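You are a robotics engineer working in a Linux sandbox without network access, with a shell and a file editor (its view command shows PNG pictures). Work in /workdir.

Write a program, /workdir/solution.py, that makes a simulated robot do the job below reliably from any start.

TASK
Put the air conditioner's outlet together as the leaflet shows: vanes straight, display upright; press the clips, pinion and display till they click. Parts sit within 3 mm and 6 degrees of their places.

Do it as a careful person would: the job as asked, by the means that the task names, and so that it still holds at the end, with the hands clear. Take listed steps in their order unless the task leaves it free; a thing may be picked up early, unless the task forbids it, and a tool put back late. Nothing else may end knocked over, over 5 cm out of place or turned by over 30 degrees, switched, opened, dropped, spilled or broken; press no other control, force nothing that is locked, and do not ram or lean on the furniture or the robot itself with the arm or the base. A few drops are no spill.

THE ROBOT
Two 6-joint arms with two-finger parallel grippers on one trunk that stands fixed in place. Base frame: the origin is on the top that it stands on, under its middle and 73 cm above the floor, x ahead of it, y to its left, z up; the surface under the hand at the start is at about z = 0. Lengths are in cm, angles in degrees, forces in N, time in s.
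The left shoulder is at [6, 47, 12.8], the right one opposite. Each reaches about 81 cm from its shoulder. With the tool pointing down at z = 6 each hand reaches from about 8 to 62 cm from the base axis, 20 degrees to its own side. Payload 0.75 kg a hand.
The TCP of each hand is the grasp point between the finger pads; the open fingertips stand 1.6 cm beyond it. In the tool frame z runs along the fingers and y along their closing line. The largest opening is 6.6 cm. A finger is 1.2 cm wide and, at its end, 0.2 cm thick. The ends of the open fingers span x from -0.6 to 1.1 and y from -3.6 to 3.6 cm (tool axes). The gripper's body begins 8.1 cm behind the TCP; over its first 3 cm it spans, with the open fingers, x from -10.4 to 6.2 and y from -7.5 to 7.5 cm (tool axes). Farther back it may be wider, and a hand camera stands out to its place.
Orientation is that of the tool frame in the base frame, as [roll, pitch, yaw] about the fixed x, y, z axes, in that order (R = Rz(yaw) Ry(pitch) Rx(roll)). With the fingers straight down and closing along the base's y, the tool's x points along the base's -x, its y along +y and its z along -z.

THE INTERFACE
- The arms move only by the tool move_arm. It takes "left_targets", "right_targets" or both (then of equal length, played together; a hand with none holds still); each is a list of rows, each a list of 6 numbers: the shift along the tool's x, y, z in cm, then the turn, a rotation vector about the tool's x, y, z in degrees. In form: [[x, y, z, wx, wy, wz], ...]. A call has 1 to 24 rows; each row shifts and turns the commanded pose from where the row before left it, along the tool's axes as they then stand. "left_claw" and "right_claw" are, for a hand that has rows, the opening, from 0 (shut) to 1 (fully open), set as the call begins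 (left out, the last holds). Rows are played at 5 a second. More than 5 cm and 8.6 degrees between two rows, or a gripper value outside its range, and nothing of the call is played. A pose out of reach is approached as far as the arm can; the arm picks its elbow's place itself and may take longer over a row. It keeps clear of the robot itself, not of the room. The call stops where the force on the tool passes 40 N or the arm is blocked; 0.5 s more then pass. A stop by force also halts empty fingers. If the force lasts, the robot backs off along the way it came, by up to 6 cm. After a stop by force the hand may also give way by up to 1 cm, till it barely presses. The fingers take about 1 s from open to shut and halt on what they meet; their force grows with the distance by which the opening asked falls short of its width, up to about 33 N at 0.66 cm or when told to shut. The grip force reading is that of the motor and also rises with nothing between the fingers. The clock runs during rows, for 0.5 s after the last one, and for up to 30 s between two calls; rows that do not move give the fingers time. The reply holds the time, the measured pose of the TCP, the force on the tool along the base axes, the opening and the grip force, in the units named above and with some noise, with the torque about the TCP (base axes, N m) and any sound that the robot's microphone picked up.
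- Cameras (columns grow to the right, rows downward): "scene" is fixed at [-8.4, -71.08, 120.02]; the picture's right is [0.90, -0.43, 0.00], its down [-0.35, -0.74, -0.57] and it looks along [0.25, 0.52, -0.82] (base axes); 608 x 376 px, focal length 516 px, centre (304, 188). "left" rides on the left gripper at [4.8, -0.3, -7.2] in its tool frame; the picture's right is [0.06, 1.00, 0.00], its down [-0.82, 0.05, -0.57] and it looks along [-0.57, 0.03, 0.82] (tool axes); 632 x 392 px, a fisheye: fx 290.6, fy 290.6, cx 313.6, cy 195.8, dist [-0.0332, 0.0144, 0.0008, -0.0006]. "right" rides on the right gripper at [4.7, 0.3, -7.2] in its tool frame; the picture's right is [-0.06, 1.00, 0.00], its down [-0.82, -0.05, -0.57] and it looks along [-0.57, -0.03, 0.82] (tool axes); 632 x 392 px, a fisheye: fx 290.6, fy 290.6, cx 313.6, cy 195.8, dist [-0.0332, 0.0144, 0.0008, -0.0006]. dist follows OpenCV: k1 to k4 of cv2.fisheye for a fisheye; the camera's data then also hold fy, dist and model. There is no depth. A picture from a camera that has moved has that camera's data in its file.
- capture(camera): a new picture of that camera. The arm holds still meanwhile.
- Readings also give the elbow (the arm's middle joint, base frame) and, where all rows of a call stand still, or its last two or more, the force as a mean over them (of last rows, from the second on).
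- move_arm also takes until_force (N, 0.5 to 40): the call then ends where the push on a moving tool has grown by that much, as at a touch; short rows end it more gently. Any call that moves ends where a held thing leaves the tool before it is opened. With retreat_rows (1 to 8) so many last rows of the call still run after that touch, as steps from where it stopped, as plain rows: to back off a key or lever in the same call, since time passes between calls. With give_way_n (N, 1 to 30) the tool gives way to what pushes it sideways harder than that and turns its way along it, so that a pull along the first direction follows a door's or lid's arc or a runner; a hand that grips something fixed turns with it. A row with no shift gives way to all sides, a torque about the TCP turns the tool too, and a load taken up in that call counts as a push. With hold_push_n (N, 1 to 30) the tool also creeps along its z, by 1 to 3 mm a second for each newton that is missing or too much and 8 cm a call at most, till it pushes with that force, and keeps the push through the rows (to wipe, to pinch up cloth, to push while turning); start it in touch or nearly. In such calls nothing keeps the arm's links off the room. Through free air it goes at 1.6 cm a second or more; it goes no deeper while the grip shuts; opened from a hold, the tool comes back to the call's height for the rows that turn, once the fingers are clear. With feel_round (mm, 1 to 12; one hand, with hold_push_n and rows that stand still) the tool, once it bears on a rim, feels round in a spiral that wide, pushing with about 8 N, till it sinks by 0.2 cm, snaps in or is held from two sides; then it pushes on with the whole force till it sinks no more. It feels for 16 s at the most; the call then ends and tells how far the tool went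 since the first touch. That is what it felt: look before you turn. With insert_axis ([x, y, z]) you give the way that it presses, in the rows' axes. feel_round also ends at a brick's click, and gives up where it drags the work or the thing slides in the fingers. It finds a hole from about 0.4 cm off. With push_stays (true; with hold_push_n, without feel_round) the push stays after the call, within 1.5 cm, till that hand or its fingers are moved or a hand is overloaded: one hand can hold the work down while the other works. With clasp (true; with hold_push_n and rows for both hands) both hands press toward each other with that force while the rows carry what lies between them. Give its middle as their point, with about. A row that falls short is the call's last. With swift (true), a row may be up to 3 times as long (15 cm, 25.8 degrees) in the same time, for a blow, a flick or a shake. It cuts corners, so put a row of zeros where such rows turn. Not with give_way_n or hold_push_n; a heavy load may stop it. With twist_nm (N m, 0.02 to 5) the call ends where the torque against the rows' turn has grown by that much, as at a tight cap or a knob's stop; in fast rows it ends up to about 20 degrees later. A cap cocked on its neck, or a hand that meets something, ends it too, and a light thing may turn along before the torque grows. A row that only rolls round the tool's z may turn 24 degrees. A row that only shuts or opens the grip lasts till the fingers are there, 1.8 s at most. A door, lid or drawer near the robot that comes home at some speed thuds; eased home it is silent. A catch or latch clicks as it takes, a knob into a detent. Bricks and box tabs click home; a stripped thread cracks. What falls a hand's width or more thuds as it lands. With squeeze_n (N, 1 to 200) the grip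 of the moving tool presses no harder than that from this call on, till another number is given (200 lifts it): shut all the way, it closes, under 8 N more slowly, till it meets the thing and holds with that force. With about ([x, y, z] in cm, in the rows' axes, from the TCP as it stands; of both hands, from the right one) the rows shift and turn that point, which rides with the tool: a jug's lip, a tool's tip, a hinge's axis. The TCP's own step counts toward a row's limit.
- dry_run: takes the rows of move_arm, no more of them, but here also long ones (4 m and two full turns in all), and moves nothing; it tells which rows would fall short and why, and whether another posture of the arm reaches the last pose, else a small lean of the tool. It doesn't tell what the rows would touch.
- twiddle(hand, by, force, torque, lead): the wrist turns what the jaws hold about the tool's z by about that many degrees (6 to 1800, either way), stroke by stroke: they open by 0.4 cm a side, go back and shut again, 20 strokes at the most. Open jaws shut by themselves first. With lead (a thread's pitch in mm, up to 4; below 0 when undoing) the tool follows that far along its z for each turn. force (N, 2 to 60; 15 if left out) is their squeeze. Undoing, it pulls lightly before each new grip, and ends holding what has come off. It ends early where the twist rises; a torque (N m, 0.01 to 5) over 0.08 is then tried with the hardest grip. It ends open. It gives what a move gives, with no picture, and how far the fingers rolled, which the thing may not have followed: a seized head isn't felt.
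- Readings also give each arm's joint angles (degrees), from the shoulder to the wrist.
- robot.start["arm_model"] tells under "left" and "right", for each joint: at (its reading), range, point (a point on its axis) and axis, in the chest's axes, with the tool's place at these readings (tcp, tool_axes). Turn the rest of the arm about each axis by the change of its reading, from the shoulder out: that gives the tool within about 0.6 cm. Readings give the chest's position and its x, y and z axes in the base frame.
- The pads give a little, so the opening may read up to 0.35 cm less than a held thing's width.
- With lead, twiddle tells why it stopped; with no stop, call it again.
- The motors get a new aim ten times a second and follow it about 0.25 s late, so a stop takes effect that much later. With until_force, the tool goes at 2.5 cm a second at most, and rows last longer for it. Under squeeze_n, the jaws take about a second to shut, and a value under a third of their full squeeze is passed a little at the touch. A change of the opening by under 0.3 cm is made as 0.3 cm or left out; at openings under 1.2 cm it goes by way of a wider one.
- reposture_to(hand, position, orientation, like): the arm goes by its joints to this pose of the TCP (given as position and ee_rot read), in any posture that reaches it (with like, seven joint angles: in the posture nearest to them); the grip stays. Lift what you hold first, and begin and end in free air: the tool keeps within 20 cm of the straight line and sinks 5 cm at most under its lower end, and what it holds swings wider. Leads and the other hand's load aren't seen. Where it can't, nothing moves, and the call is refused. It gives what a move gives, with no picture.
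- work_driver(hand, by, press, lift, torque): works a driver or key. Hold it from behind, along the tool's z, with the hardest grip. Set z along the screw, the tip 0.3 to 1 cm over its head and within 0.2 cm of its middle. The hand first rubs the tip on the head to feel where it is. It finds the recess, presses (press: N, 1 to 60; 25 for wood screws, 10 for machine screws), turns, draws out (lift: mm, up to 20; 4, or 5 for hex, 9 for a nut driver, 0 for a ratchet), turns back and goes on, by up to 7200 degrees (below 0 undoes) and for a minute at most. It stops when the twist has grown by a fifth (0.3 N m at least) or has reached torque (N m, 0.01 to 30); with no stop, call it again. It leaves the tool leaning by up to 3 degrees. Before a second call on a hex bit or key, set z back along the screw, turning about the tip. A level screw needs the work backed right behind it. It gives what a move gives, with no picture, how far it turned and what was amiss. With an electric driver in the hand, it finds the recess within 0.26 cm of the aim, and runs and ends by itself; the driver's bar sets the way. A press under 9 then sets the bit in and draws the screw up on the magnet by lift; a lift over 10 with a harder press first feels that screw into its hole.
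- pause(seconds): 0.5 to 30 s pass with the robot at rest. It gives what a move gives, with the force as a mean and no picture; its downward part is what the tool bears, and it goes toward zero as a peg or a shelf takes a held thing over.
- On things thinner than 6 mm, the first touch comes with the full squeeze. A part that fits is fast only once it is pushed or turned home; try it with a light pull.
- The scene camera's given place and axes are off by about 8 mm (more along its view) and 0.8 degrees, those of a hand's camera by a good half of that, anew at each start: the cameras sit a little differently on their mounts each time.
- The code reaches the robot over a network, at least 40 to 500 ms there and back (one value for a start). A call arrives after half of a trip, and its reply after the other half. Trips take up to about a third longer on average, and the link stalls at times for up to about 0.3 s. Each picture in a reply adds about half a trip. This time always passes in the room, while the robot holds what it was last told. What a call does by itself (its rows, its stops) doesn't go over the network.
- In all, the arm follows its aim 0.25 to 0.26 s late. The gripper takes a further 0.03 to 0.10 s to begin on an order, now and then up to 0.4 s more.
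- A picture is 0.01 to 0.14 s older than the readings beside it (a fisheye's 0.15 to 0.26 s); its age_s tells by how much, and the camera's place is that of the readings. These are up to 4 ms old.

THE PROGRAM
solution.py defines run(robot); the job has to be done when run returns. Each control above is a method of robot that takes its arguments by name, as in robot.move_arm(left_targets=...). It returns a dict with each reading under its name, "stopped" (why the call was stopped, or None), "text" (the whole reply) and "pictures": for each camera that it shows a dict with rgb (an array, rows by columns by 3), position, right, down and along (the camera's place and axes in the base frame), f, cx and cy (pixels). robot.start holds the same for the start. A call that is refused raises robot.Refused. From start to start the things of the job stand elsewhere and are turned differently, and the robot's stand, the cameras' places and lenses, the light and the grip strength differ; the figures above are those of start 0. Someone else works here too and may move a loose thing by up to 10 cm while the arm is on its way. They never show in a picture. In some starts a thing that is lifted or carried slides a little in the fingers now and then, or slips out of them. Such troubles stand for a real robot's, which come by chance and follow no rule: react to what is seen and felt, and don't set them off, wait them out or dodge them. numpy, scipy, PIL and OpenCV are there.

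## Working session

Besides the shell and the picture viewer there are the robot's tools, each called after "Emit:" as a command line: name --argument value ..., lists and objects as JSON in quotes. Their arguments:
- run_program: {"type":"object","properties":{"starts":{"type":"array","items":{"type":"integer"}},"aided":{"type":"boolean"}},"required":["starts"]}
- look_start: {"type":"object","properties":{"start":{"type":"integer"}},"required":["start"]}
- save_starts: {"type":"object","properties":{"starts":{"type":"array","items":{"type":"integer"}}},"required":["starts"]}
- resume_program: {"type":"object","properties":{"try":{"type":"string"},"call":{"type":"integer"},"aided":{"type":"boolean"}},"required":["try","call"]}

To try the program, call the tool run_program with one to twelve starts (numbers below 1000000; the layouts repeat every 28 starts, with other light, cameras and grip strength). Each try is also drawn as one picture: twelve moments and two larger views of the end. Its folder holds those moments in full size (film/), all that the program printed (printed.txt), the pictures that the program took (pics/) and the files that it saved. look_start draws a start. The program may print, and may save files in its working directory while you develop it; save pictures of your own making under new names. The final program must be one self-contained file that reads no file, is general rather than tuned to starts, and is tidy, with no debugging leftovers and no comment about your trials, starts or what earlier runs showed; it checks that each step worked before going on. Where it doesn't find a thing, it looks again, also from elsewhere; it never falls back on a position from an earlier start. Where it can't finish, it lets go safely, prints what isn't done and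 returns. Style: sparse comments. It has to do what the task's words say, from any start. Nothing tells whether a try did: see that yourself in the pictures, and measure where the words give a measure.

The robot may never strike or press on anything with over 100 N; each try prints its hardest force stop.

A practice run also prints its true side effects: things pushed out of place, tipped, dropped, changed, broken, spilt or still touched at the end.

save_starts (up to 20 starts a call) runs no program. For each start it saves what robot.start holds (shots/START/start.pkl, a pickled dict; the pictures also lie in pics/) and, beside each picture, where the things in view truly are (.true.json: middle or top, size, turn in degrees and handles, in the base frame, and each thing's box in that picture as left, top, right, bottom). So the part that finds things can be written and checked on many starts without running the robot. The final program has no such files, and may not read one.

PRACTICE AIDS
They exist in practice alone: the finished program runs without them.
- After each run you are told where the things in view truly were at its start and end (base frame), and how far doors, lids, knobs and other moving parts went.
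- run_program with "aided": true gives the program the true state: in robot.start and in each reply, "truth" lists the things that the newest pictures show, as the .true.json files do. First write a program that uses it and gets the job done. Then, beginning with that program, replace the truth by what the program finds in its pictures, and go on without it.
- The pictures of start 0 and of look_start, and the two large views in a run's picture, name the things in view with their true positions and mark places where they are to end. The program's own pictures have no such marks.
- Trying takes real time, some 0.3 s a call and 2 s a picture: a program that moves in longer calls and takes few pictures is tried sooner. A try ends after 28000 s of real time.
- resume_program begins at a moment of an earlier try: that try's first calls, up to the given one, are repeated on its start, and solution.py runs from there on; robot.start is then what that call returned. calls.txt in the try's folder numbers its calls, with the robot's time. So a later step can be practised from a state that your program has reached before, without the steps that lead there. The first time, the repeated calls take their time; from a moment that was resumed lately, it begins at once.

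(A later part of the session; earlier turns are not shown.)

```bash
cd /workdir && cat src/h_plan.py src/g_scout.py src/f_bench.py
```

```text
# ---------------------------------------------------------------- planning the way from the table to the seat

class Relief:
    """The heights of some bodies over the table, each grown by a margin."""

    CELL, CORNER, SIZE = .2, np.array([-20, -75]), np.array([500, 750])

    def __init__(self, bodies, margin):
        self.heights = np.full(self.SIZE, margin, np.float32)
        for body in bodies:
            for solid in body.shape.solids:
                corners = apply(body.pose, solid.corners)
                (i0, j0), (i1, j1) = self.cells(corners.min(0) - margin), self.cells(corners.max(0) + margin) + 1
                x, y = ((np.arange(a, b) + .5) * self.CELL + c for a, b, c in zip((i0, j0), (i1, j1), self.CORNER))
                n = solid.normals @ body.pose[:3, :3].T
                offsets = solid.offsets + n @ body.pose[:3, 3] + margin
                up = np.where(abs(n[:, 2]) < 1e-4, 1e-4, n[:, 2])
                z = (offsets - n[:, 0] * x[:, None, None] - n[:, 1] * y[:, None]) / up
                top, patch = z[..., up > 0].min(-1), self.heights[i0:i1, j0:j1]
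                patch[:] = np.where(top > z[..., up < 0].max(-1), np.maximum(patch, top), patch)

    def cells(self, points):
        return np.clip(((points[..., :2] - self.CORNER) / self.CELL).astype(int), 0, self.SIZE - 1)

    def under(self, points):
        cells = self.cells(points)
        return self.heights[cells[..., 0], cells[..., 1]]

    def cleared(self, points):
        return (points[..., 2] > self.under(points)).all(-1)

    def bare_spot(self, near, pull):
        """A roomy place on the table, drawn toward a point."""
        bare = (self.under(GRID) < 1.5) & (abs(GRID - (27, 0, 0)) < (23, 40, 1)).all(-1)
        room = np.minimum(cv2.distanceTransform(bare.astype(np.uint8), cv2.DIST_L2, 5) / 2, 6)
        return GRID.reshape(-1, 3)[(room - pull * norm(GRID - near, axis=-1)).argmax()]


FINGER_PROBES = Shape(fingers_shape(.02).solids, .45).points
PALM_PROBES = Shape(PALM.solids, 1.2).points
Place = namedtuple('Place', 'pose guided cost')
Step = namedtuple('Step', 'arm grasp width place end final')


class Planner(Scout):
    def seat_pose(self, seat):
        return self.housing.pose @ move(seat.at)

    def efforts(self, kind, pose, reliefs, spare, chosen=True):
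        """What it costs each arm to hold a part at `pose` with each grasp, the fingers `spare` wider."""
        grasps, (tight, loose, wide) = kind.grasps, reliefs
        T = pose @ grasps.poses
        lean, askew = np.degrees(np.arccos(np.clip(-T[:, 2, 2], -1, 1))), np.degrees(np.arcsin(np.minimum(abs(T[:, 2, 1]), 1)))
        efforts, openings = np.full((2, len(T)), np.inf), np.minimum(grasps.widths + spare, Arm.OPEN)
        i = np.flatnonzero(np.isfinite(grasps.costs) & (lean < 68) & (askew < 28) & chosen)
        if len(i):
            efforts[:, i] = [arm.strain(T[i], openings[i]) for arm in self.arms]
            efforts[:, i] += grasps.costs[i] + (lean[i] / 30) ** 2 + askew[i] / 10
            i = i[np.isfinite(efforts[:, i]).any(0)]
            turns, places = T[i, :3, :3].transpose(0, 2, 1), T[i, None, :3, 3]
            fingers = opened(FINGER_PROBES, openings[i]) @ turns + places
            palm = PALM_PROBES @ turns + places
            free = tight.cleared(fingers) & wide.cleared(palm)
            efforts[:, i] += np.where(free, 2.0 * ~loose.cleared(fingers + .4 * Z) + 1.0 * ~wide.cleared(palm - .7 * Z), np.inf)
        for arm, failed, blame in self.mishaps:
            alike = (norm(T[:, :3, 3] - failed[:3, 3], axis=1) < 2.5) & ((T[:, :3, :3] * failed[:3, :3]).sum((1, 2)) > 2.9)
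            efforts[self.arms.index(arm)] += blame * alike
        return efforts

    def places(self, part, relief):
        """Where the part can be put down on its way."""
        found = []
        if part.kind is VANES:
            pegs = [self.tray.pose @ peg for peg in TRAY_PEGS] + [self.seat_pose(seat) for seat in VANE_SEATS]
            others = [p.pose[:3, 3] for p in self.things(part) if p.shape is VANE]
            found = [Place(T, True, 0) for T in pegs if all(norm(T[:3, 3] - p) > 2 for p in others)]
        if part.kind is FLAPS:
            found = [Place(self.flap_rest.pose @ move(0, 0, 1.45), False, 0)]
        spots = {tuple(relief.bare_spot((x, y, 0), pull))
                 for x, y, pull in ((12, 0, .6), (40, 0, .6), (13, -9, .4), (13, 9, .4), (30, -28, .3), (16, 24, .3))}
        stances, odds = part.shape.stances
        for stance, odd in zip(stances, odds):
            upright = stance[2, 2] > .95
            if upright or odd > .6 * odds.max() or stance[2, :3] @ part.pose[2, :3] > .95:
                for spot, yaw in product(spots, range(0, 360, 20)):
                    pose = move(spot) @ turn(Z, yaw) @ stance
                    if (relief.under(apply(pose, part.shape.points[::7])) < 1.5).all():
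                        found.append(Place(pose, False, 8 * (part.kind is VANES and upright)))
        return found

    def plan(self, part, seat, aside=False):
        """The first step of the cheapest way to bring a part to its seat; with `aside`, one that leads elsewhere."""
        kind, grasps, others = part.kind, part.kind.grasps, self.things(part)
        reliefs = [Relief(others, margin) for margin in (.12, .5, 1.0)]
        lean = np.degrees(np.arccos(np.clip(-grasps.poses[:, 2, 2], -1, 1)))
        places = [Place(self.seat_pose(seat) @ twin, True, 0) for twin in kind.twins]
        seats = len(places)
        puts = [self.efforts(kind, p.pose, reliefs, .5, grasps.fitting) + lean / 6 for p in places]
        first = self.efforts(kind, part.pose, reliefs, 1.0)
        for a, arm in enumerate(self.arms):
            if arm.held is part:
                unlike = (np.linalg.norm((arm.grip @ grasps.poses - np.eye(4)) * (3, 3, 3, 1), axis=(1, 2)))
                first[:] = np.inf
                first[a, np.where(np.isfinite(grasps.costs), unlike, np.inf).argmin()] = 0
        takes, slips = [], {}
        if aside or (first + np.min(puts, 0)).min() > 8:
            places += [p for p in self.places(part, reliefs[2]) if not p.guided or
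                       min(norm(p.pose[:3, 3] - T[:3, 3]) for T in (part.pose, places[0].pose)) > 1.5]
        for n, place in list(enumerate(places))[seats:]:
            takes.append(self.efforts(kind, place.pose, reliefs, 1.0))
            tips = np.arange(-kind.slop // 5, kind.slop // 5 + 1)
            put = np.array([np.roll(takes[-1].reshape(-1, len(PITCHES)), -k, 1).reshape(2, -1) + .3 * k * k for k in tips])
            slips[n] = tips[put.argmin(0)]
            puts.append(put.min(0) + place.cost + place.guided * np.where(grasps.fitting, lean / 6, 6))
        puts, left = np.array(puts), np.r_[np.zeros(seats), np.full(len(takes), np.inf)]
        for _ in range(4 if takes else 0):
            left[seats:] = 7 + (np.array(takes) + (puts + left[:, None, None]).min(0)).min((1, 2))
        left[:seats] += 1e3 * aside
        total = first + puts + left[:, None, None]
        n, a, g = np.unravel_index(total.argmin(), total.shape)
        if total[n, a, g] > 500:
            return None
        tipped = g if n < seats else g - g % len(PITCHES) + (g + slips[n][a, g]) % len(PITCHES)
        end = places[n].pose @ grasps.poses[tipped] @ inv(grasps.poses[g])
        return Step(self.arms[a], grasps.poses[g], grasps.widths[g], places[n], end, n < seats)


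# ---------------------------------------------------------------- knowing where things are

class Scout(Bench):
    def finder(self, arm, view, *but):
        return Finder(view, np.median(arm.tints, 0), self.housing, self.things(*but)[1:])

    def nearer(self, point):
        return min(self.arms, key=lambda arm: norm(point[:2] - arm.shoulder[:2]))

    def tour(self, origin, swerve=0):
        """Looks over the table, outward from `origin`; yields each arm and view."""
        x, y = GRID[..., 0], GRID[..., 1]
        unseen = (x > -2) & (y < 44)
        while True:
            clear = np.min([b.distance(GRID.reshape(-1, 3) + .1 * Z) for b in (*self.fixtures[:3], self.leaflet)], 0)
            unseen &= clear.reshape(x.shape) > .5
            gain = cv2.blur(unseen.astype(np.float32), (45, 45)) * unseen
            if gain.max() < .06:
                return
            point = GRID.reshape(-1, 3)[(gain / (25 + norm(GRID - origin, axis=-1)) ** 2).argmax()]
            unseen &= norm(GRID - point, axis=-1) > 5
            arm = self.nearer(point)
            try:
                self.overlook(arm, point, 28, arm.bearing(point) + swerve, 5)
            except Trouble:
                continue
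            view = self.look(arm)
            rays = GRID.reshape(-1, 3) - view.eye
            plain = (cast(view.eye, unit(rays), view.covers + self.fixtures[:3])[1] < 0) & (norm(rays, axis=1) < 38)
            plain = plain.reshape(x.shape) & view.inside(view.project(GRID), 6)
            unseen &= cv2.erode(plain.astype(np.uint8), np.ones((7, 7), np.uint8)) == 0
            yield arm, view

    def survey(self):
        """Finds the leaflet, the rests, the tray and every part."""
        def finders():
            return (self.finder(arm, view) for arm, view in views)

        views = list(self.tour(np.array([25, -70, 0])))
        flap, = (p for p in self.parts if p.kind is FLAPS)
        self.leaflet.pose = AWAY
        self.assign(flap, [s for f in finders() for s in f.search(FLAP, FLAPS.usual, FLAPS.prop, most=2)])
        paper = overhead(finders(), (170, 162, 150), 0)
        paper = np.where(GRID[..., 0] > self.housing.middle[0] + 8, np.minimum(3 * paper + 1.5, 1), 0)
        if flap.pose is not None:
            paper[flap.distance(GRID.reshape(-1, 3) + flap.middle * Z).reshape(paper.shape) < 1] = -1
            self.flap_rest.pose = flat(flap.pose)
        self.leaflet.pose = rectangle(paper, (12, 20.7), range(-20, 21)) @ move(-12.2, 0, 0)
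        wood = overhead(finders(), WOOD, .8)
        rest = max((s for f in finders() for s in f.search(BAR_REST, UPRIGHT, most=2)), default=None)
        if rest and rest.merit > .5:
            self.fixtures.append(Body(BAR_REST, rest.pose))
        self.find_tray(rectangle(wood, TRAY_HALF, range(-90, 90, 3)))
        sightings = {kind: [] for kind in (DISPLAYS, MOTORS, PINIONS, CLIPS, BARS)}
        for finder in finders():
            for kind, found in sightings.items():
                found += finder.search(kind.shape, kind.usual, kind.prop)
        for kind, part in product(sightings, self.parts):
            if part.kind is kind:
                self.assign(part, sightings[kind])

    def stock(self):
        pegs = np.array([(self.tray.pose @ peg)[:3, 3] for peg in TRAY_PEGS])
        return [p for p in self.things() if p.shape is VANE and norm(pegs - p.pose[:3, 3], axis=1).min() < 1]

    def find_tray(self, guess):
        """Finds the tray, and with it the vanes that stand on it, near a guess at its middle."""
        stock, back, arm = self.stock(), inv(self.tray.pose), self.nearer(guess[:3, 3])
        shape = Shape(TRAY.solids + [s.moved(back @ p.pose) for p in stock for s in VANE.solids[:4]], .3)
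        for swerve in (0, 50, -50):
            self.overlook(arm, guess[:3, 3], 30, arm.bearing(guess[:3, 3]) + swerve)
            finder = self.finder(arm, self.look(arm), self.tray, *stock)
            middle = rectangle(overhead([finder], WOOD, .8), TRAY_HALF, range(-90, 90, 3))
            best = max(finder.check(shape, T @ turn(Z, a) @ move(-TRAY.centre * X), shift=.5)
                       for a in (0, 90, 180, 270) for T in (guess, middle))
            if best.merit > .45:
                for body in (self.tray, *stock):
                    body.pose = best.pose @ back @ body.pose
                return
            guess = middle
        raise Trouble('the tray of vanes was not found')

    def follow_tray(self, view):
        group = [self.tray, *self.stock()]
        cov = spread(np.eye(4), [.5, .5, .15], [.7, .7, 2.5])
        D, support, _ = fit(view, group, self.tray.middle, cov, self.things(*group), tries=2)
        if support > .6:
            for body in group:
                body.pose = D @ body.pose
        return support > .6

    def assign(self, part, sightings, least=.5):
        """Takes the best of the sightings for the part. Doubtful ones are looked at from close by."""
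        tried = part.misses[2:]
        for sighting in sorted(sightings, reverse=True):
            others = [p.middle for p in self.parts if p.kind is part.kind and p.pose is not None]
            if sighting.merit < .3 or len(tried) > 5:
                break
            if any(norm((sighting.middle - p)[:2]) < .4 * part.shape.radius + .6 for p in others + tried):
                continue
            part.pose = sighting.pose
            if sighting.merit > (.9 if part.kind.prop or part.fallen else .68) or self.inspect(part, least=least):
                return True
            tried.append(sighting.middle)
            part.pose = None
        return False

    def inspect(self, part, swerve=0, least=.4):
        """Looks at a part from close by; says whether it is there."""
        arm = self.nearer(part.middle)
        yaw = arm.bearing(part.middle)
        if part.kind is FLAPS:
            yaw += wrap(heading(part.pose[:3, 0]) - yaw, 180)
        try:
            self.overlook(arm, part.middle, 16 + .6 * part.shape.radius, yaw + swerve)
        except Trouble:
            return False
        return self.track(arm, self.look(arm), part, .5, least)

    def track(self, arm, view, part, shift=.3, least=.4):
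        """Finds the part again in a view, at or near where it was."""
        finder = self.finder(arm, view, part)
        prop = max(part.kind.prop, 5 * part.fallen)
        best = finder.check(part.shape, part.pose, prop, shift, part.handled)
        if best.merit < (.75 if part.fallen else .55):
            near = part.middle, 13 + part.shape.radius
            found = finder.hunt(part.kind, *near) if part.handled else finder.search(part.shape, part.kind.usual, prop, *near)
            if part.handled and best.merit < .45:
                found.append(finder.check(part.shape, part.pose, 15, .8, True))
            best = max([best, *(s for s in found if s.merit > max(.5, best.merit + .08))])
        if best.merit > least:
            part.pose = best.pose
        return best.merit > least

    def seek(self, part):
        """Searches the table for a part that is not where it should be."""
        origin = self.housing.middle if part.lost_at is None else part.lost_at
        for swerve, least in ((0, .5), (70, .35)):
            for arm, view in self.tour(origin, swerve):
                finder = self.finder(arm, view)
                sightings = finder.search(part.shape, part.kind.usual, part.kind.prop)
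                if self.assign(part, sightings + finder.hunt(part.kind), least):
                    part.faint = least < .4
                    return
            part.misses = []
        raise Trouble('a %s was not found' % part.kind.name)


# ---------------------------------------------------------------- the bench: moving about and looking

AWAY = move(120, 0, 0)


def hand(pose, opening):
    return [Body(fingers_shape(round(opening, 2)), pose), Body(PALM, pose)]


class Bench:
    def __init__(self, robot):
        self.robot = robot
        self.left, self.right = self.arms = Arm(robot, 'left'), Arm(robot, 'right')
        self.housing = None
        self.fixtures = [Body(POLE, np.eye(4))] + [Body(ARM_BASE, move(*arm.shoulder[:2], 0)) for arm in self.arms]
        self.leaflet, self.flap_rest, self.tray = Body(LEAFLET, move(42, 0, 0)), Body(FLAP_REST, AWAY), Body(TRAY, AWAY)
        self.fixtures += [self.flap_rest, self.tray]
        self.parts = [Part(VANES, AWAY @ peg) for peg in TRAY_PEGS]
        self.parts += map(Part, (BARS, BARS, FLAPS, CLIPS, CLIPS, MOTORS, PINIONS, DISPLAYS))
        self.mishaps = []

    def things(self, *but):
        but = [None, *but, *(arm.held for arm in self.arms)]
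        return [b for b in (self.housing, *self.parts, *self.fixtures, self.leaflet) if b not in but and b.pose is not None]

    def load(self, arm, pose=None):
        pose = arm.pose if pose is None else pose
        return [Body(arm.held.shape, pose @ arm.grip)] if arm.held else []

    def room(self, arm, pose, opening=None):
        """How far the hand at `pose`, and what it holds, stay from everything else."""
        ours = hand(pose, round(arm.width if opening is None else opening)) + self.load(arm, pose)
        return min(lowest(ours), clearance(ours, self.things(), 3.0))

    def reaches(self, arm, pose):
        q = arm.joints_for(pose)
        return arm.in_range(q) and norm(arm.predict(q)[:3, 3] - pose[:3, 3]) < .2

    def swing(self, arm, A, B):
        """Joint angles for a way round the arm's own base, from pose A to pose B."""
        def polar(T):
            q = arm.joints_for(T)
            wrist = arm.chain(q)[1][4, 0] - arm.shoulder
            return np.r_[q[0], norm(wrist[:2]), wrist[2], q[3:]], q

        (a, qa), (b, qb) = polar(A), polar(B)
        n = int(max(abs(qa - qb).max() / 7, norm(A[:3, 3] - B[:3, 3]) / 3)) + 2
        path = []
        for t in (1 - np.cos(np.linspace(0, np.pi, n + 1)[1:])) / 4 + np.linspace(0, .5, n + 1)[1:]:
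            p = a + t * (b - a)
            q = arm.solve(move(arm.shoulder + (p[1], 0, p[2] - arm.hand)) @ facing(0))
            path.append(np.r_[p[0], q[1:3], p[3:]])
        return path

    def routes(self, arm, goal):
        def raised(T, height):
            low = lowest(hand(T, round(arm.width)) + self.load(arm, T))
            return move(0, 0, max(height - low, 0)) @ T

        def drawn(T, reach):
            now = norm(T[:2, 3] - arm.shoulder[:2])
            return move(arm.outward(T) * (np.clip(now, 0 if reach > 90 else 23, reach) - now)) @ T

        yield self.swing(arm, arm.pose, goal)
        for reach, ahead in ((99, 0), (42, 0), (30, 0), (99, 6)):
            for height in (5.5, 9.5, 13):
                A, B = raised(arm.pose, height), raised(goal, height)
                stops = [A, *(move(ahead * X) @ drawn(T, reach) for T in (A, B)), B]
                legs = [self.swing(arm, a, b) for a, b in zip(stops, stops[1:]) if norm(a - b) > .01]
                yield arm.line(A, 2) + sum(legs, []) + arm.line(goal, 1.5, B)

    def route(self, arm, goal):
        """The first way to `goal` that keeps clear of things and of the robot."""
        ends = [(T[:3, 3], self.room(arm, T)) for T in (arm.pose, goal)]

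        def clear(q, share):
            T = arm.predict(q)
            wanted = min([2.5] + [room - .15 + .4 * norm(T[:2, 3] - p[:2]) for p, room in ends])
            return q[4] > 8 and self.room(arm, T) >= min(wanted, share * wanted)

        for share in (1, .5):
            for path in self.routes(arm, goal):
                if all(clear(q, share) for q in path) and self.allowed(arm, path):
                    return [a + t * (b - a) for a, b in zip([arm.q, *path], path) for t in np.arange(share, 1.1, share)]

    def follow(self, arm, path):
        if path is None:
            raise Trouble('the %s arm has no free way' % arm.side, 20)
        reason = arm.play(path)
        if reason:
            raise Trouble(reason, 0 if 'left the tool' in reason else 3)

    def travel(self, arm, goal):
        self.park(self.arms[arm is self.left])
        self.follow(arm, self.route(arm, goal))

    def check_descent(self, arm, goal):
        if not self.allowed(arm, arm.line(move(1.5 * Z) @ goal, 2) + [arm.joints_for(move(-.4 * Z) @ goal)]):
            raise Trouble('the %s arm would meet the robot' % arm.side, 20)

    def allowed(self, arm, path):
        poses = [arm.chain(q)[0] for q in [arm.q, *path[:-1][::-(1 + len(path) // 20)][::-1], path[-1]]]
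        rows = [[float(v) for v in (*D[:3, 3], *rotvec(D))] for D in (inv(A) @ B for A, B in zip(poses, poses[1:]))]
        return "robot's body" not in self.robot.dry_run(**{arm.side + '_targets': rows})['text']

    def rest(self, arm):
        return move(arm.shoulder + (24, 0, 5)) @ facing(0)

    def park(self, arm):
        if norm(arm.pose[:3, 3] - self.rest(arm)[:3, 3]) > 6:
            self.follow(arm, self.route(arm, self.rest(arm)))

    def overlook(self, arm, point, distance, yaw=None, lean=0):
        """Brings the hand to where its camera has `point` in plain view."""
        self.park(self.arms[arm is self.left])
        radial, attempts = arm.bearing(point), 0
        yaw = radial if yaw is None else yaw
        for extra, swerve in product((0, 10, 20, 30, 40), (0, 30, -30, 60, -60, 90, -90)):
            T = turn(apply(turn(Z, radial), Y), -extra) @ facing(yaw + swerve, lean)
            T = move(point - apply(T, arm.mount[:3, 3] + distance * unit((-.25, 0, 1)))) @ T
            if attempts < 8 and self.reaches(arm, T) and self.room(arm, T) > 1.5:
                attempts += 1
                path = self.route(arm, T)
                if path:
                    return self.follow(arm, path)
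        raise Trouble('the %s camera cannot be brought over (%.0f, %.0f)' % (arm.side, *point[:2]))

    def look(self, arm):
        """A picture from the hand. Where the housing shows in it, the arm learns where it truly is."""
        view = arm.capture()
        view.covers = hand(arm.pose, arm.width)[:1] + self.load(arm)
        if self.housing is None:
            return view
        others = [b for b in self.things() if b is not self.housing]
        if len(Outline(view, [self.housing], others)) > 150:
            cov = arm.predict(arm.q, doubt=True) + np.diag([.06] * 3 + [.2] * 3) ** 2
            unsure = np.trace(cov[:3, :3]) > .25 ** 2
            D, support, left = fit(view, [self.housing], arm.pose[:3, 3], cov, others, tries=4 * unsure)
            if support > (.62 if unsure else .52):
                arm.learn(inv(D) @ arm.pose, left)
                view.pose = arm.pose @ arm.mount
                view.covers = hand(arm.pose, arm.width)[:1] + self.load(arm)
                if len(arm.tints) < 6:
                    arm.tints.append(self.tint(view))
        return view

    def tint(self, view):
        """The camera's colour cast, from how it shows the housing."""
        points = apply(self.housing.pose, HOUSING.skin[0][HOUSING.skin[1][:, 2] > .9])
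        pixels = view.project(points)
        _, which, colour = cast(view.eye, unit(points - view.eye), self.things() + view.covers)
        shown = view.inside(pixels) & (which == 0)
        return np.median(tones(view.sample(pixels[shown])) - tones(colour[shown]), 0) * (1, 1, 0)

    # calibration

    def fit_mount(self, arm):
        """Finds the camera's true place on the hand from the outline of the fingers at several openings."""
        def explain(shots):
            mount, cov, supports = arm.mount, spread(np.eye(4), .45, .35), []
            for view, fingers in shots:
                view.pose = arm.pose @ mount
                D, support, left = fit(view, [Body(fingers, arm.pose)], view.eye, cov, tries=0 if supports else 4)
                mount, cov = inv(arm.pose) @ inv(D) @ view.pose, left + spread(np.eye(4), .01, .02)
                supports.append(support)
            return np.mean(supports), mount

        for least in (.87, .8, .7):
            shots = []
            for opening in (4, 2, .6, arm.OPEN):
                arm.set_fingers(opening)
                shots.append((arm.capture(), fingers_shape(round(arm.width, 2))))
            support, mount = max((explain(shots[i:] + shots[:i]) for i in range(4)), key=lambda r: r[0])
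            if support > least:
                arm.mount = mount
                return
            self.travel(arm, turn(Z, -20 * arm.sign, arm.shoulder) @ arm.pose)
        raise Trouble('the %s camera could not be calibrated' % arm.side)

    def spot_housing(self, view):
        """The likeliest pose of the housing: the patch of its size that is least like the table."""
        points = GRID + Z
        pixels = view.project(points)
        colour = view.sample(pixels)
        hidden = cast(view.eye, unit(points.reshape(-1, 3) - view.eye), view.covers)[1].reshape(GRID.shape[:2]) >= 0
        warmth = (colour[..., 0] - colour[..., 2]) / (colour[..., 0] + colour[..., 2] + 10)
        seen = view.inside(pixels) & ~hidden & (colour.mean(-1) > 45) & (abs(GRID - (25, 0, 0)) < (25, 40, 1)).all(-1)
        cold, warm = np.percentile(warmth[seen], (8, 70))
        return rectangle(np.clip((cold + warm - 2 * warmth) / (warm - cold), -1, 1) * seen, (6.42, 20.2), range(-20, 21, 2))

    def find_housing(self, arm):
        for y, yaw, distance in ((0, 20, 32), (6, 35, 30), (-3, 5, 34), (3, 50, 28)):
            self.overlook(arm, np.array([24, -arm.sign * y, 0]), distance, arm.sign * yaw)
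            view = arm.capture()
            view.covers = hand(arm.pose, arm.width)[:1]
            guess = self.spot_housing(view)
            D, support, left = fit(view, [Body(HOUSING, guess)], guess[:3, 3], spread(np.eye(4), [.8, .8, 1.2], [3, 3, 2]), tries=6)
            if support > .65:
                seen = D @ guess
                if self.housing is None:
                    self.housing = Body(HOUSING, flat(seen))
                arm.learn(self.housing.pose @ inv(seen) @ arm.pose, spread(np.eye(4), .15, .3))
                return
        raise Trouble('the housing was not found')

    def calibrate(self, arm):
        self.fit_mount(arm)
        self.find_housing(arm)
        stations = [(8, 26, 20, 0), (16, 22, 70, 0), (16, 20, -20, 0), (12, 24, 40, 30), (5, 18, 110, 0), (0, 18, 60, 25),
                    (18, 18, 20, -20), (10, 17, 0, 0)]
        for y, distance, yaw, lean in stations:
            with suppress(Trouble):
                self.overlook(arm, apply(self.housing.pose, (0, -arm.sign * y, 0)), distance, arm.sign * yaw, lean)
                self.look(arm)
        if len(arm.fixes) < 4:
            raise Trouble('the %s arm could not be calibrated' % arm.side)

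    def settle_frame(self):
        """Shifts all that is known so that the arms' bases stand where the robot says they do."""
        a, b = (arm.shoulder + arm.learnt[3][10:13] for arm in self.arms)
        told = (self.left.shoulder + self.right.shoulder) / 2
        W = move(*told[:2], 0) @ turn(Z, 90 - heading(a - b)) @ move(*-(a + b)[:2] / 2, 0)
        self.housing.pose = W @ self.housing.pose
        for arm in self.arms:
            arm.fixes = [(q, W @ pose, noise) for q, pose, noise in arm.fixes]
            arm.digest()
```

```bash
cd /workdir && cat src/b_parts.py src/d_find.py
```

```text
# ---------------------------------------------------------------- the parts
# Housing axes: x toward its tall wall, y toward the display, z up. Each part's axes are parallel to
# these when it is in its place.

WHITE, FLOOR, GREY, BLACK = (200, 200, 200), (130, 132, 136), (130, 132, 136), (43, 40, 36)
BLUE, WOOD, CREAM, BRASS = (76, 113, 163), (185, 150, 98), (202, 190, 161), (143, 110, 54)
DECK = .8
PEG_X, PEG_TOP = 1.38, 2.49
PEG_Y = [12.75, 9.25, 5.75, 2.25, -2.25, -5.75, -9.25, -12.75]
POST_X, POST_Y, POST_TOP = -3.22, 15.1, 3.8
SLOT, RIM = 2.6, 1.59
CRANK = 3.0
MOTOR_AT, DISPLAY_AT = (2.58, -18.06), (1.78, 18.06)


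def housing_shape():
    s = [box(-6.42, 6.42, -20.2, 20.2, 0, DECK, WHITE), box(-6.03, 6.02, -14.3, 14.3, DECK, DECK + .01, FLOOR),
         box(6.02, 6.42, -20.2, 20.2, DECK, 2.89, WHITE), box(-6.42, -6.03, -14.38, 14.38, DECK, 2.76, WHITE)]
    s += [rod(PEG_X, y, .215, DECK, PEG_TOP, WHITE, sides=10) for y in PEG_Y]
    for side in (-1, 1):
        y0, y1 = side * POST_Y - .58, side * POST_Y + .58
        s += [box(POST_X - .99, POST_X + .99, y0, y1, DECK, SLOT, WHITE),
              box(POST_X - .99, POST_X - .41, y0, y1, SLOT, POST_TOP, WHITE),
              box(POST_X + .41, POST_X + .99, y0, y1, SLOT, POST_TOP, WHITE),
              box(6.42, 8.35, side * 17 - 1.2, side * 17 + 1.2, 0, .5, (170, 170, 176))]
    (x, y), (u, v) = DISPLAY_AT, MOTOR_AT
    rims = [(x - 3.19, x - 2.85, y - 1.97, y + 1.97), (x + 2.85, x + 3.19, y - 1.97, y + 1.97),
            (x - 2.85, x + 2.85, y - 1.97, y - 1.63), (x - 2.85, x + 2.85, y + 1.63, y + 1.97),
            (u - 3.41, u - 2.9, v - 1.96, v + 1.96), (u + 1.45, u + 1.96, v - 1.96, v + 1.96),
            (u - 2.9, u + 1.45, v - 1.96, v - 1.45), (u - 2.9, u + 1.45, v + 1.45, v + 1.96),
            (u - 2.9, u - 1.45, v - 1.45, v - .8), (u - 2.9, u - 1.45, v + .8, v + 1.45)]
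    return Shape(s + [box(*rim, DECK, RIM, WHITE) for rim in rims])


def vane_shape():
    blade = [(-1.38, 2.25), (1.77, 2.25), (1.77, 5.15), (1.43, 5.48), (-1.04, 4.87), (-1.38, 4.53)]
    return Shape([rod(0, 0, .64, 0, 2.07, BLACK), rod(0, 0, .64, 2.07, 2.56, BLACK, .13),
                  prism(blade, -.118, .118, BLACK, axis=1), box(.3, 3.77, -.118, .118, 0, 2.98, BLACK),
                  rod(CRANK, 0, .49, 2.98, 3.18, BLACK, sides=12), rod(CRANK, 0, .205, 3.18, 4.12, BLACK, sides=8),
                  rod(CRANK, 0, .205, 4.12, 4.36, BLACK, .05, sides=8)])


def bar_shape():
    ends = [-6.2] + [(i - 1.5) * 3.5 + k * .33 for i in range(4) for k in (-1, 1)] + [6.2]
    s = [box(-.65, -.33, -6.2, 6.2, 0, .4, GREY), box(.33, .65, -6.2, 6.2, 0, .4, GREY)]
    s += [box(-.33, .33, a, b, 0, .4, GREY) for a, b in zip(ends[::2], ends[1::2])]
    return Shape(s + [box(-.45, .45, -.64, .64, .4, 2.4, GREY)])


def flap_shape():
    section = [(-3.69, -.24), (-3.69, -.15), (-2.4, .4), (-.8, .66), (.2, .5), (.8, .08), (.8, -.2), (-1, -.35)]
    return Shape([prism(section, -14.13, 14.13, WHITE, axis=1, round_=True),
                  rod(0, 0, .28, -16, -14.1, WHITE, axis=1, sides=12), rod(0, 0, .28, 14.1, 16, WHITE, axis=1, sides=12)])


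def clip_shape():
    return Shape([box(-1.35, 1.35, -.6, .6, 1.06, 1.5, BLUE), box(-1.35, -1.07, -.6, .6, 0, 1.06, BLUE),
                  box(1.07, 1.35, -.6, .6, 0, 1.06, BLUE)], .07)


def motor_shape():
    return Shape([box(-2.21, -1.1, -.75, .75, 0, 1.67, (42, 64, 116)), rod(0, 0, 1.4, 0, 1.9, STEEL, sides=24),
                  rod(0, 0, .45, 1.9, 2.1, BRASS), rod(0, 0, .25, 2.1, 2.9, BRASS, sides=12)])


def pinion_shape():
    return Shape([rod(0, 0, .25, 0, .01, BLACK), rod(0, 0, .65, .005, .86, CREAM), rod(0, 0, 1.07, .86, 1.7, CREAM, sides=24)],
                 rough=.04)


def display_shape():
    return Shape([box(-2.8, 2.8, -1.6, 1.6, 0, 2.2, (46, 46, 46)), box(-2.32, 2.32, -1.3, 1.3, 2.2, 2.21, (34, 34, 36)),
                  box(-1.39, -1.0, -.54, .54, 2.21, 2.22, (95, 166, 194))])


@lru_cache(40)
def fingers_shape(opening):
    """Both fingers in tool axes; only their straight front part is matched with pictures."""
    def ring(side, x0, x1, y0, y1, z):
        return [(x, side * (opening / 2 + y), z) for x, y in ((x0, y0), (x1, y0), (x1, y1), (x0, y1))]

    s = []
    for side in (-1, 1):
        rings = [ring(side, -.19, .81, 0, .15, TIP), ring(side, -1.83, 1.72, .45, 2.21, -3),
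                 ring(side, -2.8, 2.7, .6, 2.7, -4.8), ring(side, -2.4, 2.3, .6, 2.7, -8.1)]
        s += [Solid(a, b, (34, 34, 34)) for a, b in zip(rings, rings[1:])]
    shape = Shape(s, .06)
    shape.outer &= shape.points[:, 2] > -2.2
    return shape


TIP = 1.62
PAD = np.array([.31, 0, TIP])
HOUSING, VANE, BAR, FLAP = housing_shape(), vane_shape(), bar_shape(), flap_shape()
CLIP, MOTOR, PINION, DISPLAY = clip_shape(), motor_shape(), pinion_shape(), display_shape()
DISPLAY_MARK = [(-1.2, y, 2.22) for y in (-.3, 0, .3)]
MOTOR_MARK = list(product((-2.15, -1.6), np.linspace(-.75, .75, 7), (.1, .8, 1.6)))
FLAP_ENDS, BAR_RUNGS = flap_shape(), bar_shape()
FLAP_ENDS.outer &= abs(FLAP_ENDS.points[:, 1]) > 14.05
BAR_RUNGS.outer &= abs(BAR_RUNGS.tangents[:, 1]) < .5
TRAY = Shape([box(-2.78, 13.53, -8.58, 8.58, 0, .8, WOOD)])
TRAY_HALF = (TRAY.hi - TRAY.centre)[:2]
TRAY_PEGS = [move(8.8 * row, 4.2 * (i - 1.5), .8) for row in (0, 1) for i in range(4)]
BAR_REST = Shape([box(-4.5, 4.5, -4, -3, 0, 1.2, WOOD), box(-4.5, 4.5, 3, 4, 0, 1.2, WOOD), box(-.7, .7, -3, 3, 0, .45, WOOD)])
FLAP_REST = Shape([box(-4.55, .95, y - .5, y + .5, 0, 1.2, WOOD) for y in (-9, 9)] + [box(-2.45, -1.1, -8.5, 8.5, 0, .6, WOOD)])
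LEAFLET = Shape([prism([(0, 0), (12, 27.5), (13, 0)], -20.7, 20.7, (230, 222, 210), axis=1),
                 box(13, 25, -20.7, 20.7, 0, .2, WHITE)], .7)
PALM = Shape([box(-2.4, 2.4, -7.5, 7.5, -11.1, -8.1, BLACK), box(-10.4, 6.2, -3.5, 3.5, -14, -8.1, BLACK),
              box(3.8, 6, -1.5, 1.5, -8.1, -7, BLACK), box(-5, 5, -5, 5, -23, -11.1, BLACK)], .7)
POLE = Shape([rod(0, 0, 4.6, 0, 4.5, BLACK), rod(0, 0, 2.4, 4.5, 60, BLACK)], .7)
ARM_BASE = Shape([rod(0, 0, 10.2, 0, 1, BLACK), rod(0, 0, 6.6, 1, 9.5, BLACK), rod(0, 0, 4.8, 9.5, 18, BLACK)], .7)


PITCHES = np.arange(-180, 180, 5)
Grasps = namedtuple('Grasps', 'poses widths costs fitting')


class Kind:
    """A sort of part: how it is first found lying, which turns leave it alike, and where it can be pinched.

    A pinch is a point, a closing axis, a width and a cost. The first `fitting` of them serve to put it in its place,
    which guides it over the last `entry` cm. It may be let go on the table `slop` degrees off its stance.
    """

    def __init__(self, name, shape, usual, twins, pinches, entry, fitting=1, prop=0, slop=15, clicks=False):
        self.name, self.shape, self.twins, self.pinches = name, shape, [np.eye(4), *twins], pinches
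        self.usual = usual
        self.entry, self.fitting, self.prop, self.slop, self.clicks = entry, fitting, prop, slop, clicks

    @cached_property
    def any_way(self):
        """The stances that differ from each other."""
        found = []
        for stance in self.shape.stances[0]:
            if all(angle((stance @ twin)[2, :3], other[2, :3]) > 20 for twin in self.twins for other in found):
                found.append(stance)
        return found

    @cached_property
    def grasps(self):
        """Poses of the tool on the part, for each pinch from all round its closing axis."""
        found = []
        for (i, (point, axis, width, cost)), sign, shallow in product(enumerate(self.pinches), (1, -1), (0, .3, .6)):
            down = -Z if abs(axis[2]) < .5 else X
            fingers = fingers_shape(round(width + .15, 2))
            probes = fingers.points[fingers.points[:, 2] > -3][::5]
            for pitch in PITCHES:
                G = np.eye(4)
                G[:3, :3] = turn(axis, pitch)[:3, :3] @ np.c_[np.cross(sign * axis, down), sign * axis, down]
                G[:3, 3] = point - G[:3, :3] @ (PAD + (shallow - .5) * Z)
                free = self.shape.distance(apply(G, probes)).min() > -.03
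                found.append((G, width, cost + 5 * shallow if free else np.inf, i < self.fitting and abs(pitch) <= 30))
        return Grasps(*map(np.array, zip(*found)))


UPRIGHT, HALF_TURN = [np.eye(4)], [turn(Z, 180)]
VANES = Kind('vane', VANE, UPRIGHT, [],
             [((.1, 0, 3.8), Y, .24, 0), ((.2, 0, 4), X, 3.15, 3), ((0, 0, 2.6), Z, 5.2, 5)], 1.69, slop=0)
BARS = Kind('link bar', BAR, UPRIGHT + [turn(Y, 96)], HALF_TURN,
            [((0, 0, 1.45), X, .9, 0), ((0, 0, 1.45), Y, 1.28, 1)], 1.18, fitting=2, prop=8, slop=25)
FLAPS = Kind('flap', FLAP, UPRIGHT, [], [((-1.445, y, -.15), X, 4.49, abs(y) / 3) for y in (0, -3, 3)]
             + [((0, y, .05), X, .56, 15) for y in (-15.3, 15.3)], 1., fitting=3, prop=3, slop=0)
CLIPS = Kind('clip', CLIP, [turn(X, 90)], HALF_TURN,
             [((0, 0, .95), X, 2.7, 0), ((0, 0, 1.2), Y, 1.2, 2)] + [((x, 0, .75), Z, 1.5, 4) for x in (-1.18, 1.18)],
             .96, clicks=True)
MOTORS = Kind('motor', MOTOR, UPRIGHT, [], [((0, 0, 1.55), apply(turn(Z, a), Y), 2.8, abs(a) / 20) for a in (0, -30, 30)]
              + [((-.4, 0, 1.2), X, 3.61, 3)], .79, fitting=3)
PINIONS = Kind('pinion', PINION, UPRIGHT, [turn(Z, a) for a in range(30, 360, 30)],
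               [((0, 0, 1.25), apply(turn(Z, a), Y), 2.16, 0) for a in range(0, 180, 30)], .8, fitting=6, clicks=True)
DISPLAYS = Kind('display', DISPLAY, UPRIGHT, [], [((0, 0, 1.6), Y, 3.2, 0), ((0, 0, 1.6), X, 5.6, 3)], .79, clicks=True)

Seat = namedtuple('Seat', 'name kind at')
VANE_SEATS = [Seat('vane %d' % (i + 1), VANES, (PEG_X, y, DECK)) for i, y in enumerate(PEG_Y)]
SEATS = [*VANE_SEATS,
         Seat('left link bar', BARS, (PEG_X + CRANK, 7.5, DECK + 3.18)),
         Seat('right link bar', BARS, (PEG_X + CRANK, -7.5, DECK + 3.18)),
         Seat('flap', FLAPS, (POST_X, 0, SLOT + .48)),
         Seat('left clip', CLIPS, (POST_X, POST_Y, POST_TOP - .96)),
         Seat('right clip', CLIPS, (POST_X, -POST_Y, POST_TOP - .96)),
         Seat('motor', MOTORS, (*MOTOR_AT, DECK)),
         Seat('pinion', PINIONS, (*MOTOR_AT, DECK + 2.1)),
         Seat('display', DISPLAYS, (*DISPLAY_AT, DECK))]


class Part(Body):
    def __init__(self, kind, pose=None):
        super().__init__(kind.shape, pose)
        self.kind, self.seat, self.lost_at, self.misses = kind, None, None, []
        self.handled = self.fallen = self.faint = self.offered = self.clicked = False

    def lose(self, where):
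        self.pose, self.seat, self.lost_at, self.fallen = None, None, where * (1, 1, 0), True


# ---------------------------------------------------------------- finding things by colour

def tones(rgb):
    """Redness, blueness and brightness, on a log scale."""
    c = np.log(np.asarray(rgb, np.float32) + 6)
    return np.stack([c[..., 0] - c[..., 1], c[..., 2] - c[..., 1], c[..., 1]], -1)


def likeness(seen, expected):
    hue = np.sqrt(dot(expected[..., :2], expected))
    off = seen - expected
    along = dot(off[..., :2], expected) / (hue + .05)
    loose = .055 + .08 * hue + .1 * np.clip(4 - expected[..., 2], 0, 1)
    d = (off[..., 0] ** 2 + off[..., 1] ** 2 - .75 * along ** 2) / loose ** 2 + (off[..., 2] / .3) ** 2
    return 1 / (1 + (d / 6) ** 2)


GRID = np.stack(np.meshgrid(np.arange(-6, 66, .5), np.arange(-57, 54, .5), [0]), -1)[:, :, 0]


def rectangle(field, half, yaws):
    """The pose of the rectangle that best covers the positive part of a field over the table."""
    n = int(norm(half) + 4)
    spots = np.stack(np.meshgrid(*[np.arange(-n, n + .1, .5)] * 2, [0]), -1)[:, :, 0]
    best = []
    for yaw in yaws:
        outside = (abs(spots @ turn(Z, yaw)[:3, :2]) - half).max(-1)
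        kernel = np.where(outside < 0, 1, -1.0 * (outside < 2.5))
        score = cv2.filter2D(field.astype(np.float32), -1, kernel, borderType=cv2.BORDER_CONSTANT)
        best.append((score.max(), move(GRID.reshape(-1, 3)[score.argmax()]) @ turn(Z, yaw)))
    return max(best, key=lambda b: b[0])[1]


def overhead(finders, colour, height):
    """Over the table: 1 where the pictures show this colour, -1 where they show bare table."""
    total, count = 0, .01
    for finder in finders:
        pixels = finder.view.project(GRID + height * Z)
        seen = finder.view.sample(pixels, finder.maps)
        weight = finder.view.sample(pixels, finder.weight) * finder.view.inside(pixels)
        total = total + weight * (likeness(seen[..., :3], tones(colour)) * (1 - seen[..., 3]) - seen[..., 3])
        count = count + weight
    return total / count


class Finder:
    """Looks in one view for things that stand out from the table, the tray and the housing."""

    def __init__(self, view, tint, housing, known):
        self.view, self.known, self.rng = view, [housing, *known], np.random.default_rng(0)
        self.pixels = np.stack(np.meshgrid(*[np.arange(0., n, 2) for n in view.size]), -1)
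        rays = view.rays(self.pixels.reshape(-1, 2))
        depth, which, colour = cast(view.eye, rays, self.known + view.covers)
        spot = (view.eye + rays * depth[:, None]).reshape(*self.pixels.shape[:2], 3)
        which, shade = which.reshape(spot.shape[:2]), tones(colour)[:, 2].reshape(spot.shape[:2])
        seen = tones(view.image) - tint
        coarse = seen[::2, ::2]
        near = view.inside(self.pixels, 4) & (norm(spot - view.eye, axis=-1) < 55) & \
            (spot[..., :2] > GRID[0, 0, :2] - 2).all(-1) & (spot[..., :2] < GRID[-1, -1, :2] + 2).all(-1)
        table = near & (which < 0) & (coarse[..., 0] - coarse[..., 1] > .2)
        floor = near & (which == 0) & (abs(shade - tones(FLOOR)[2]) < .001)
        levels = np.r_[coarse[table, 2] - tones(TABLE)[2], coarse[floor, 2] - tones(FLOOR)[2], 0]
        seen[..., 2] -= np.median(levels)

        def full(mask):
            return cv2.resize(mask.astype(np.float32), tuple(view.size), interpolation=cv2.INTER_NEAREST)

        def shrunk(mask, n):
            return cv2.erode(mask.astype(np.uint8), np.ones((n, n), np.uint8)) > 0

        red, blue, bright = np.moveaxis(seen - (0, 0, tones(TABLE)[2]), -1, 0)
        d = (np.minimum(red - blue - .3 + .25 * np.clip(bright, 0, .5), 0) / .06) ** 2 + (np.minimum(red + blue + .03, 0) / .04) ** 2 \
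            + (np.maximum(bright - .35, 0) / .15) ** 2 + (np.minimum(bright + .6, 0) / .2) ** 2
        usual = 1 / (1 + (d / 4) ** 2)
        if floor.sum() > 50:
            level = np.where(floor, coarse[..., 2], np.median(coarse[floor, 2]))
            level = full(cv2.medianBlur(np.clip(level * 40, 0, 255).astype(np.uint8), 25)) / 40
            d = ((seen[..., 2] - level) / .1) ** 2 + (norm(seen[..., :2] - tones(FLOOR)[:2], axis=-1) / .08) ** 2
            usual = np.where(full(floor) > 0, 1 / (1 + (d / 4) ** 2), usual)
        tray = near & np.isin(which, [k for k, body in enumerate(self.known) if body.shape is TRAY])
        deck = near & (which == 0) & (abs(spot[..., 2] - DECK) < .005)
        white = np.dstack([seen[..., :2], np.minimum(seen[..., 2] + .4, tones(WHITE)[2])])
        usual = np.select([full(tray) > 0, full(deck) > 0], [likeness(seen, tones(WOOD)), likeness(white, tones(WHITE))], usual)
        self.open = shrunk(near & (which < 0), 3) | shrunk(floor | deck, 3) | shrunk(tray, 3)
        self.ground = np.where(floor | deck | tray, spot[..., 2], 0)
        self.maps = np.dstack([seen, usual]).astype(np.float32)
        self.weight = full(self.open)

    def score(self, shape, poses, most=120):
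        """For each pose, the share of the shape's outline that is filled with its colours, less that which is not."""
        points, normals, colours, areas = (a[:most] for a in shape.skin)
        turns = poses[:, :3, :3].transpose(0, 2, 1)
        points, normals = points @ turns + poses[:, None, :3, 3], normals @ turns
        look = self.view.eye - points
        shown = np.maximum(dot(look, normals), 0) * areas / dot(look, look) ** 1.5
        pixels = self.view.project(points)
        seen = self.view.sample(pixels, self.maps)
        like = likeness(seen[..., :3], tones(shaded(colours, normals[..., 2])))
        gain = ((like * (2 - seen[..., 3]) - 1) * shown * self.view.sample(pixels, self.weight)).sum(1)
        return gain / shown.sum(1) ** .5 / shown.sum(1).mean() ** .5

    def patches(self, shape, around, reach):
        """Groups of pixels that have the shape's colours and are unlike their surroundings."""
        coarse = self.maps[::2, ::2]
        _, _, colours, areas = shape.skin
        kinds = [c for c in np.unique(colours, axis=0) if areas[(colours == c).all(1)].sum() > .1 * areas.sum()]
        like = np.max([likeness(coarse[..., :3], tones(shaded(c, np.array(up)))) for c in kinds for up in (0, 1)], 0)
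        mask = (like * (1 - coarse[..., 3]) > .5) & self.open
        if around is not None:
            mask &= norm(self.view.on_plane(self.pixels, around[2]) - around, axis=-1) < reach
        count, labels = cv2.connectedComponents(cv2.dilate(mask.astype(np.uint8), np.ones((2, 2), np.uint8)))
        sizes = np.bincount(labels[mask], minlength=count)
        return [np.argwhere(mask & (labels == k)) for k in np.argsort(-sizes)[:10] if sizes[k] >= 6]

    def guesses(self, shape, stance, patch, n, prop):
        rng = self.rng
        poses = nudges(np.c_[np.zeros((n, 5)), rng.uniform(-180, 180, n)], 0 * X) @ stance
        if prop:
            lean = np.c_[np.zeros((n, 3)), rng.normal(0, prop, (n, 2)), np.zeros(n)] * (rng.random((n, 1)) < .5)
            poses = nudges(lean, 0 * X) @ poses
        row, column = patch[rng.integers(len(patch), size=n)].T
        poses[:, 2, 3] = self.ground[row, column] - (poses[:, 2, :3] @ shape.corners.T).min(1)
        points = (poses[:, :3, :3] @ shape.skin[0][rng.integers(len(shape.skin[0]), size=n), :, None])[..., 0]
        poses[:, :2, 3] = (self.view.on_plane(self.pixels[row, column], points[:, 2] + poses[:, 2, 3]) - points)[:, :2]
        return poses

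    def climb(self, shape, poses, prop):
        size = np.array([.3, .3, .03 * prop, .3 * prop, .3 * prop, 25 / (1 + shape.radius)]) * (1 + shape.radius / 8)
        for scale in (1.5, 1, .7, .45, .3):
            poses = np.repeat(poses, 100 // len(poses), 0)
            v = self.rng.normal(size=(len(poses), 6)) * size * scale
            v[::10] = 0
            poses = nudges(v, poses[:, :3, :3] @ shape.centre + poses[:, :3, 3]) @ poses
            poses[:, 2, 3] -= np.minimum((poses[:, 2, :3] @ shape.corners.T).min(1) + poses[:, 2, 3], 0)
            scores = self.score(shape, poses)
            poses = poses[np.argsort(-scores)[:5]]
        return poses[0]

    def tally(self, body):
        """How well a body's colours match the picture's, and how much of it is in sight."""
        corners = self.view.project(apply(body.pose, body.shape.corners))
        (u0, v0), (u1, v1) = corners.min(0), corners.max(0)
        pixels = np.stack(np.meshgrid(np.linspace(u0, u1, 45), np.linspace(v0, v1, 45)), -1).reshape(-1, 2)
        rays = self.view.rays(pixels)
        _, which, colour = cast(self.view.eye, rays, [body])
        pixels, rays, colour = pixels[which == 0], rays[which == 0], colour[which == 0]
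        shown = self.view.inside(pixels) & (cast(self.view.eye, rays, [body, *self.known, *self.view.covers])[1] == 0)
        if shown.sum() < 10:
            return 0.0, 0.0
        return likeness(self.view.sample(pixels[shown], self.maps)[:, :3], tones(colour[shown])).mean(), shown.mean()

    def bluest(self, poses, points):
        """The pose that lays the points of a part's blue mark on the bluest pixels."""
        seen = self.view.sample(self.view.project(np.array([apply(pose, points) for pose in poses])), self.maps)
        return poses[np.clip(seen[..., 1] - seen[..., 0], 0, .6).mean(1).argmax()]

    def by_its_ends(self, pose):
        """Slides a flap along its length to where its ends show best. Returns its support and its pose."""
        steps, found = np.arange(-1, 1, .07), [(0, 0)]
        for anchor in range(-6, 7, 2):
            lines = Outline(self.view, [Body(FLAP_ENDS, pose @ move(anchor * Y))], self.known)
            if len(lines) > 20:
                scores = lines.agreement(np.array([move(y * pose[:3, 1]) for y in steps]))
                found.append((scores.max() - .01 * abs(anchor), anchor + steps[scores.argmax()]))
        pose = pose @ move(max(found)[1] * Y)
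        D, support, _ = fit(self.view, [Body(FLAP, pose)], pose[:3, 3], spread(pose, .1, .5), self.known, spans=(4, 2.5))
        ends = Outline(self.view, [Body(FLAP_ENDS, D @ pose)], self.known)
        return support * min(ends.support() * min(len(ends) / 40, 1) / .7, 1), D @ pose

    def search(self, shape, stances, prop=0, around=None, reach=0, most=3):
        """Sightings of a shape that lies in any of these stances, the best first."""
        def start(patch, stance):
            n = np.clip(4 * len(patch), 150, 800) * (1 + bool(prop)) / len(stances) ** .5
            poses = self.guesses(shape, stance, patch, int(n), prop)
            scores = self.score(shape, poses, 70)
            return scores.max(), poses[np.argsort(-scores)[:10]]

        starts = [sorted((start(patch, stance) for stance in stances), key=lambda s: -s[0])
                  for patch in self.patches(shape, around, reach)]
        found = []
        for ranked in sorted(starts, key=lambda r: -r[0][0])[:most]:
            for _, poses in ranked[:6]:
                pose = self.climb(shape, poses, prop)
                if self.score(shape, pose[None], 400)[0] > .03:
                    found.append(self.check(shape, pose, prop))
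                    if found[-1].merit > .25:
                        found[-1] = max(found[-1], self.check(shape, turn(Z, 180, found[-1].middle) @ found[-1].pose, prop))
        return sorted(found, reverse=True)

    def hunt(self, kind, around=None, reach=0):
        """Sightings of a part that may lie any way up, or lean on something."""
        return [s for prop in (0, 8) for s in self.search(kind.shape, kind.any_way, prop, around, reach, 2)]

    def check(self, shape, pose, prop=0, shift=.25, seated=False):
        """Fits a shape near a pose, and says how well the picture bears it out."""
        def fitted(pose):
            D, support, _ = fit(self.view, [Body(shape, pose)], apply(pose, shape.centre), cov, self.known, 1 + 3 * (shift > .6), (4, 2.5))
            return support, D @ pose

        cov = spread(np.eye(4), [shift, shift, .1 + .05 * prop], [1 + .2 * prop, 1 + .2 * prop, 2 + 15 / shape.radius])
        support, pose = fitted(pose)
        if shape is FLAP:
            support, pose = max((.4 * support, pose), self.by_its_ends(pose), key=lambda r: r[0])
        if shape is BAR and not seated:  # any long edge bears out its sides
            support = min(support, Outline(self.view, [Body(BAR_RUNGS, pose)], self.known).support(self.known, .5) + .1)
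        if shape is DISPLAY:
            pose = self.bluest([pose, pose @ HALF_TURN[0]], DISPLAY_MARK)
        if shape is MOTOR and abs(pose[2, 2]) > .5:
            turned = self.bluest([pose @ turn(Z, a) for a in range(0, 360, 5)], MOTOR_MARK)
            if norm(gap(pose, turned)[3:]) > 8:
                support, pose = max((support - .1, pose), fitted(turned), key=lambda r: r[0])
        body = Body(shape, pose)
        match, shown = self.tally(body)
        sunk = 0 if seated else min(lowest([body]), clearance([body], self.known[:1]))
        return Sighting(body, support * match * min(1, shown / .6) * np.clip(1.6 + 2 * sunk, .5, 1), shown)


class Sighting:
    def __init__(self, body, merit, shown):
        self.pose, self.middle, self.merit, self.shown = body.pose, body.middle, merit, shown

    def __lt__(self, other):
        return self.merit < other.merit
```

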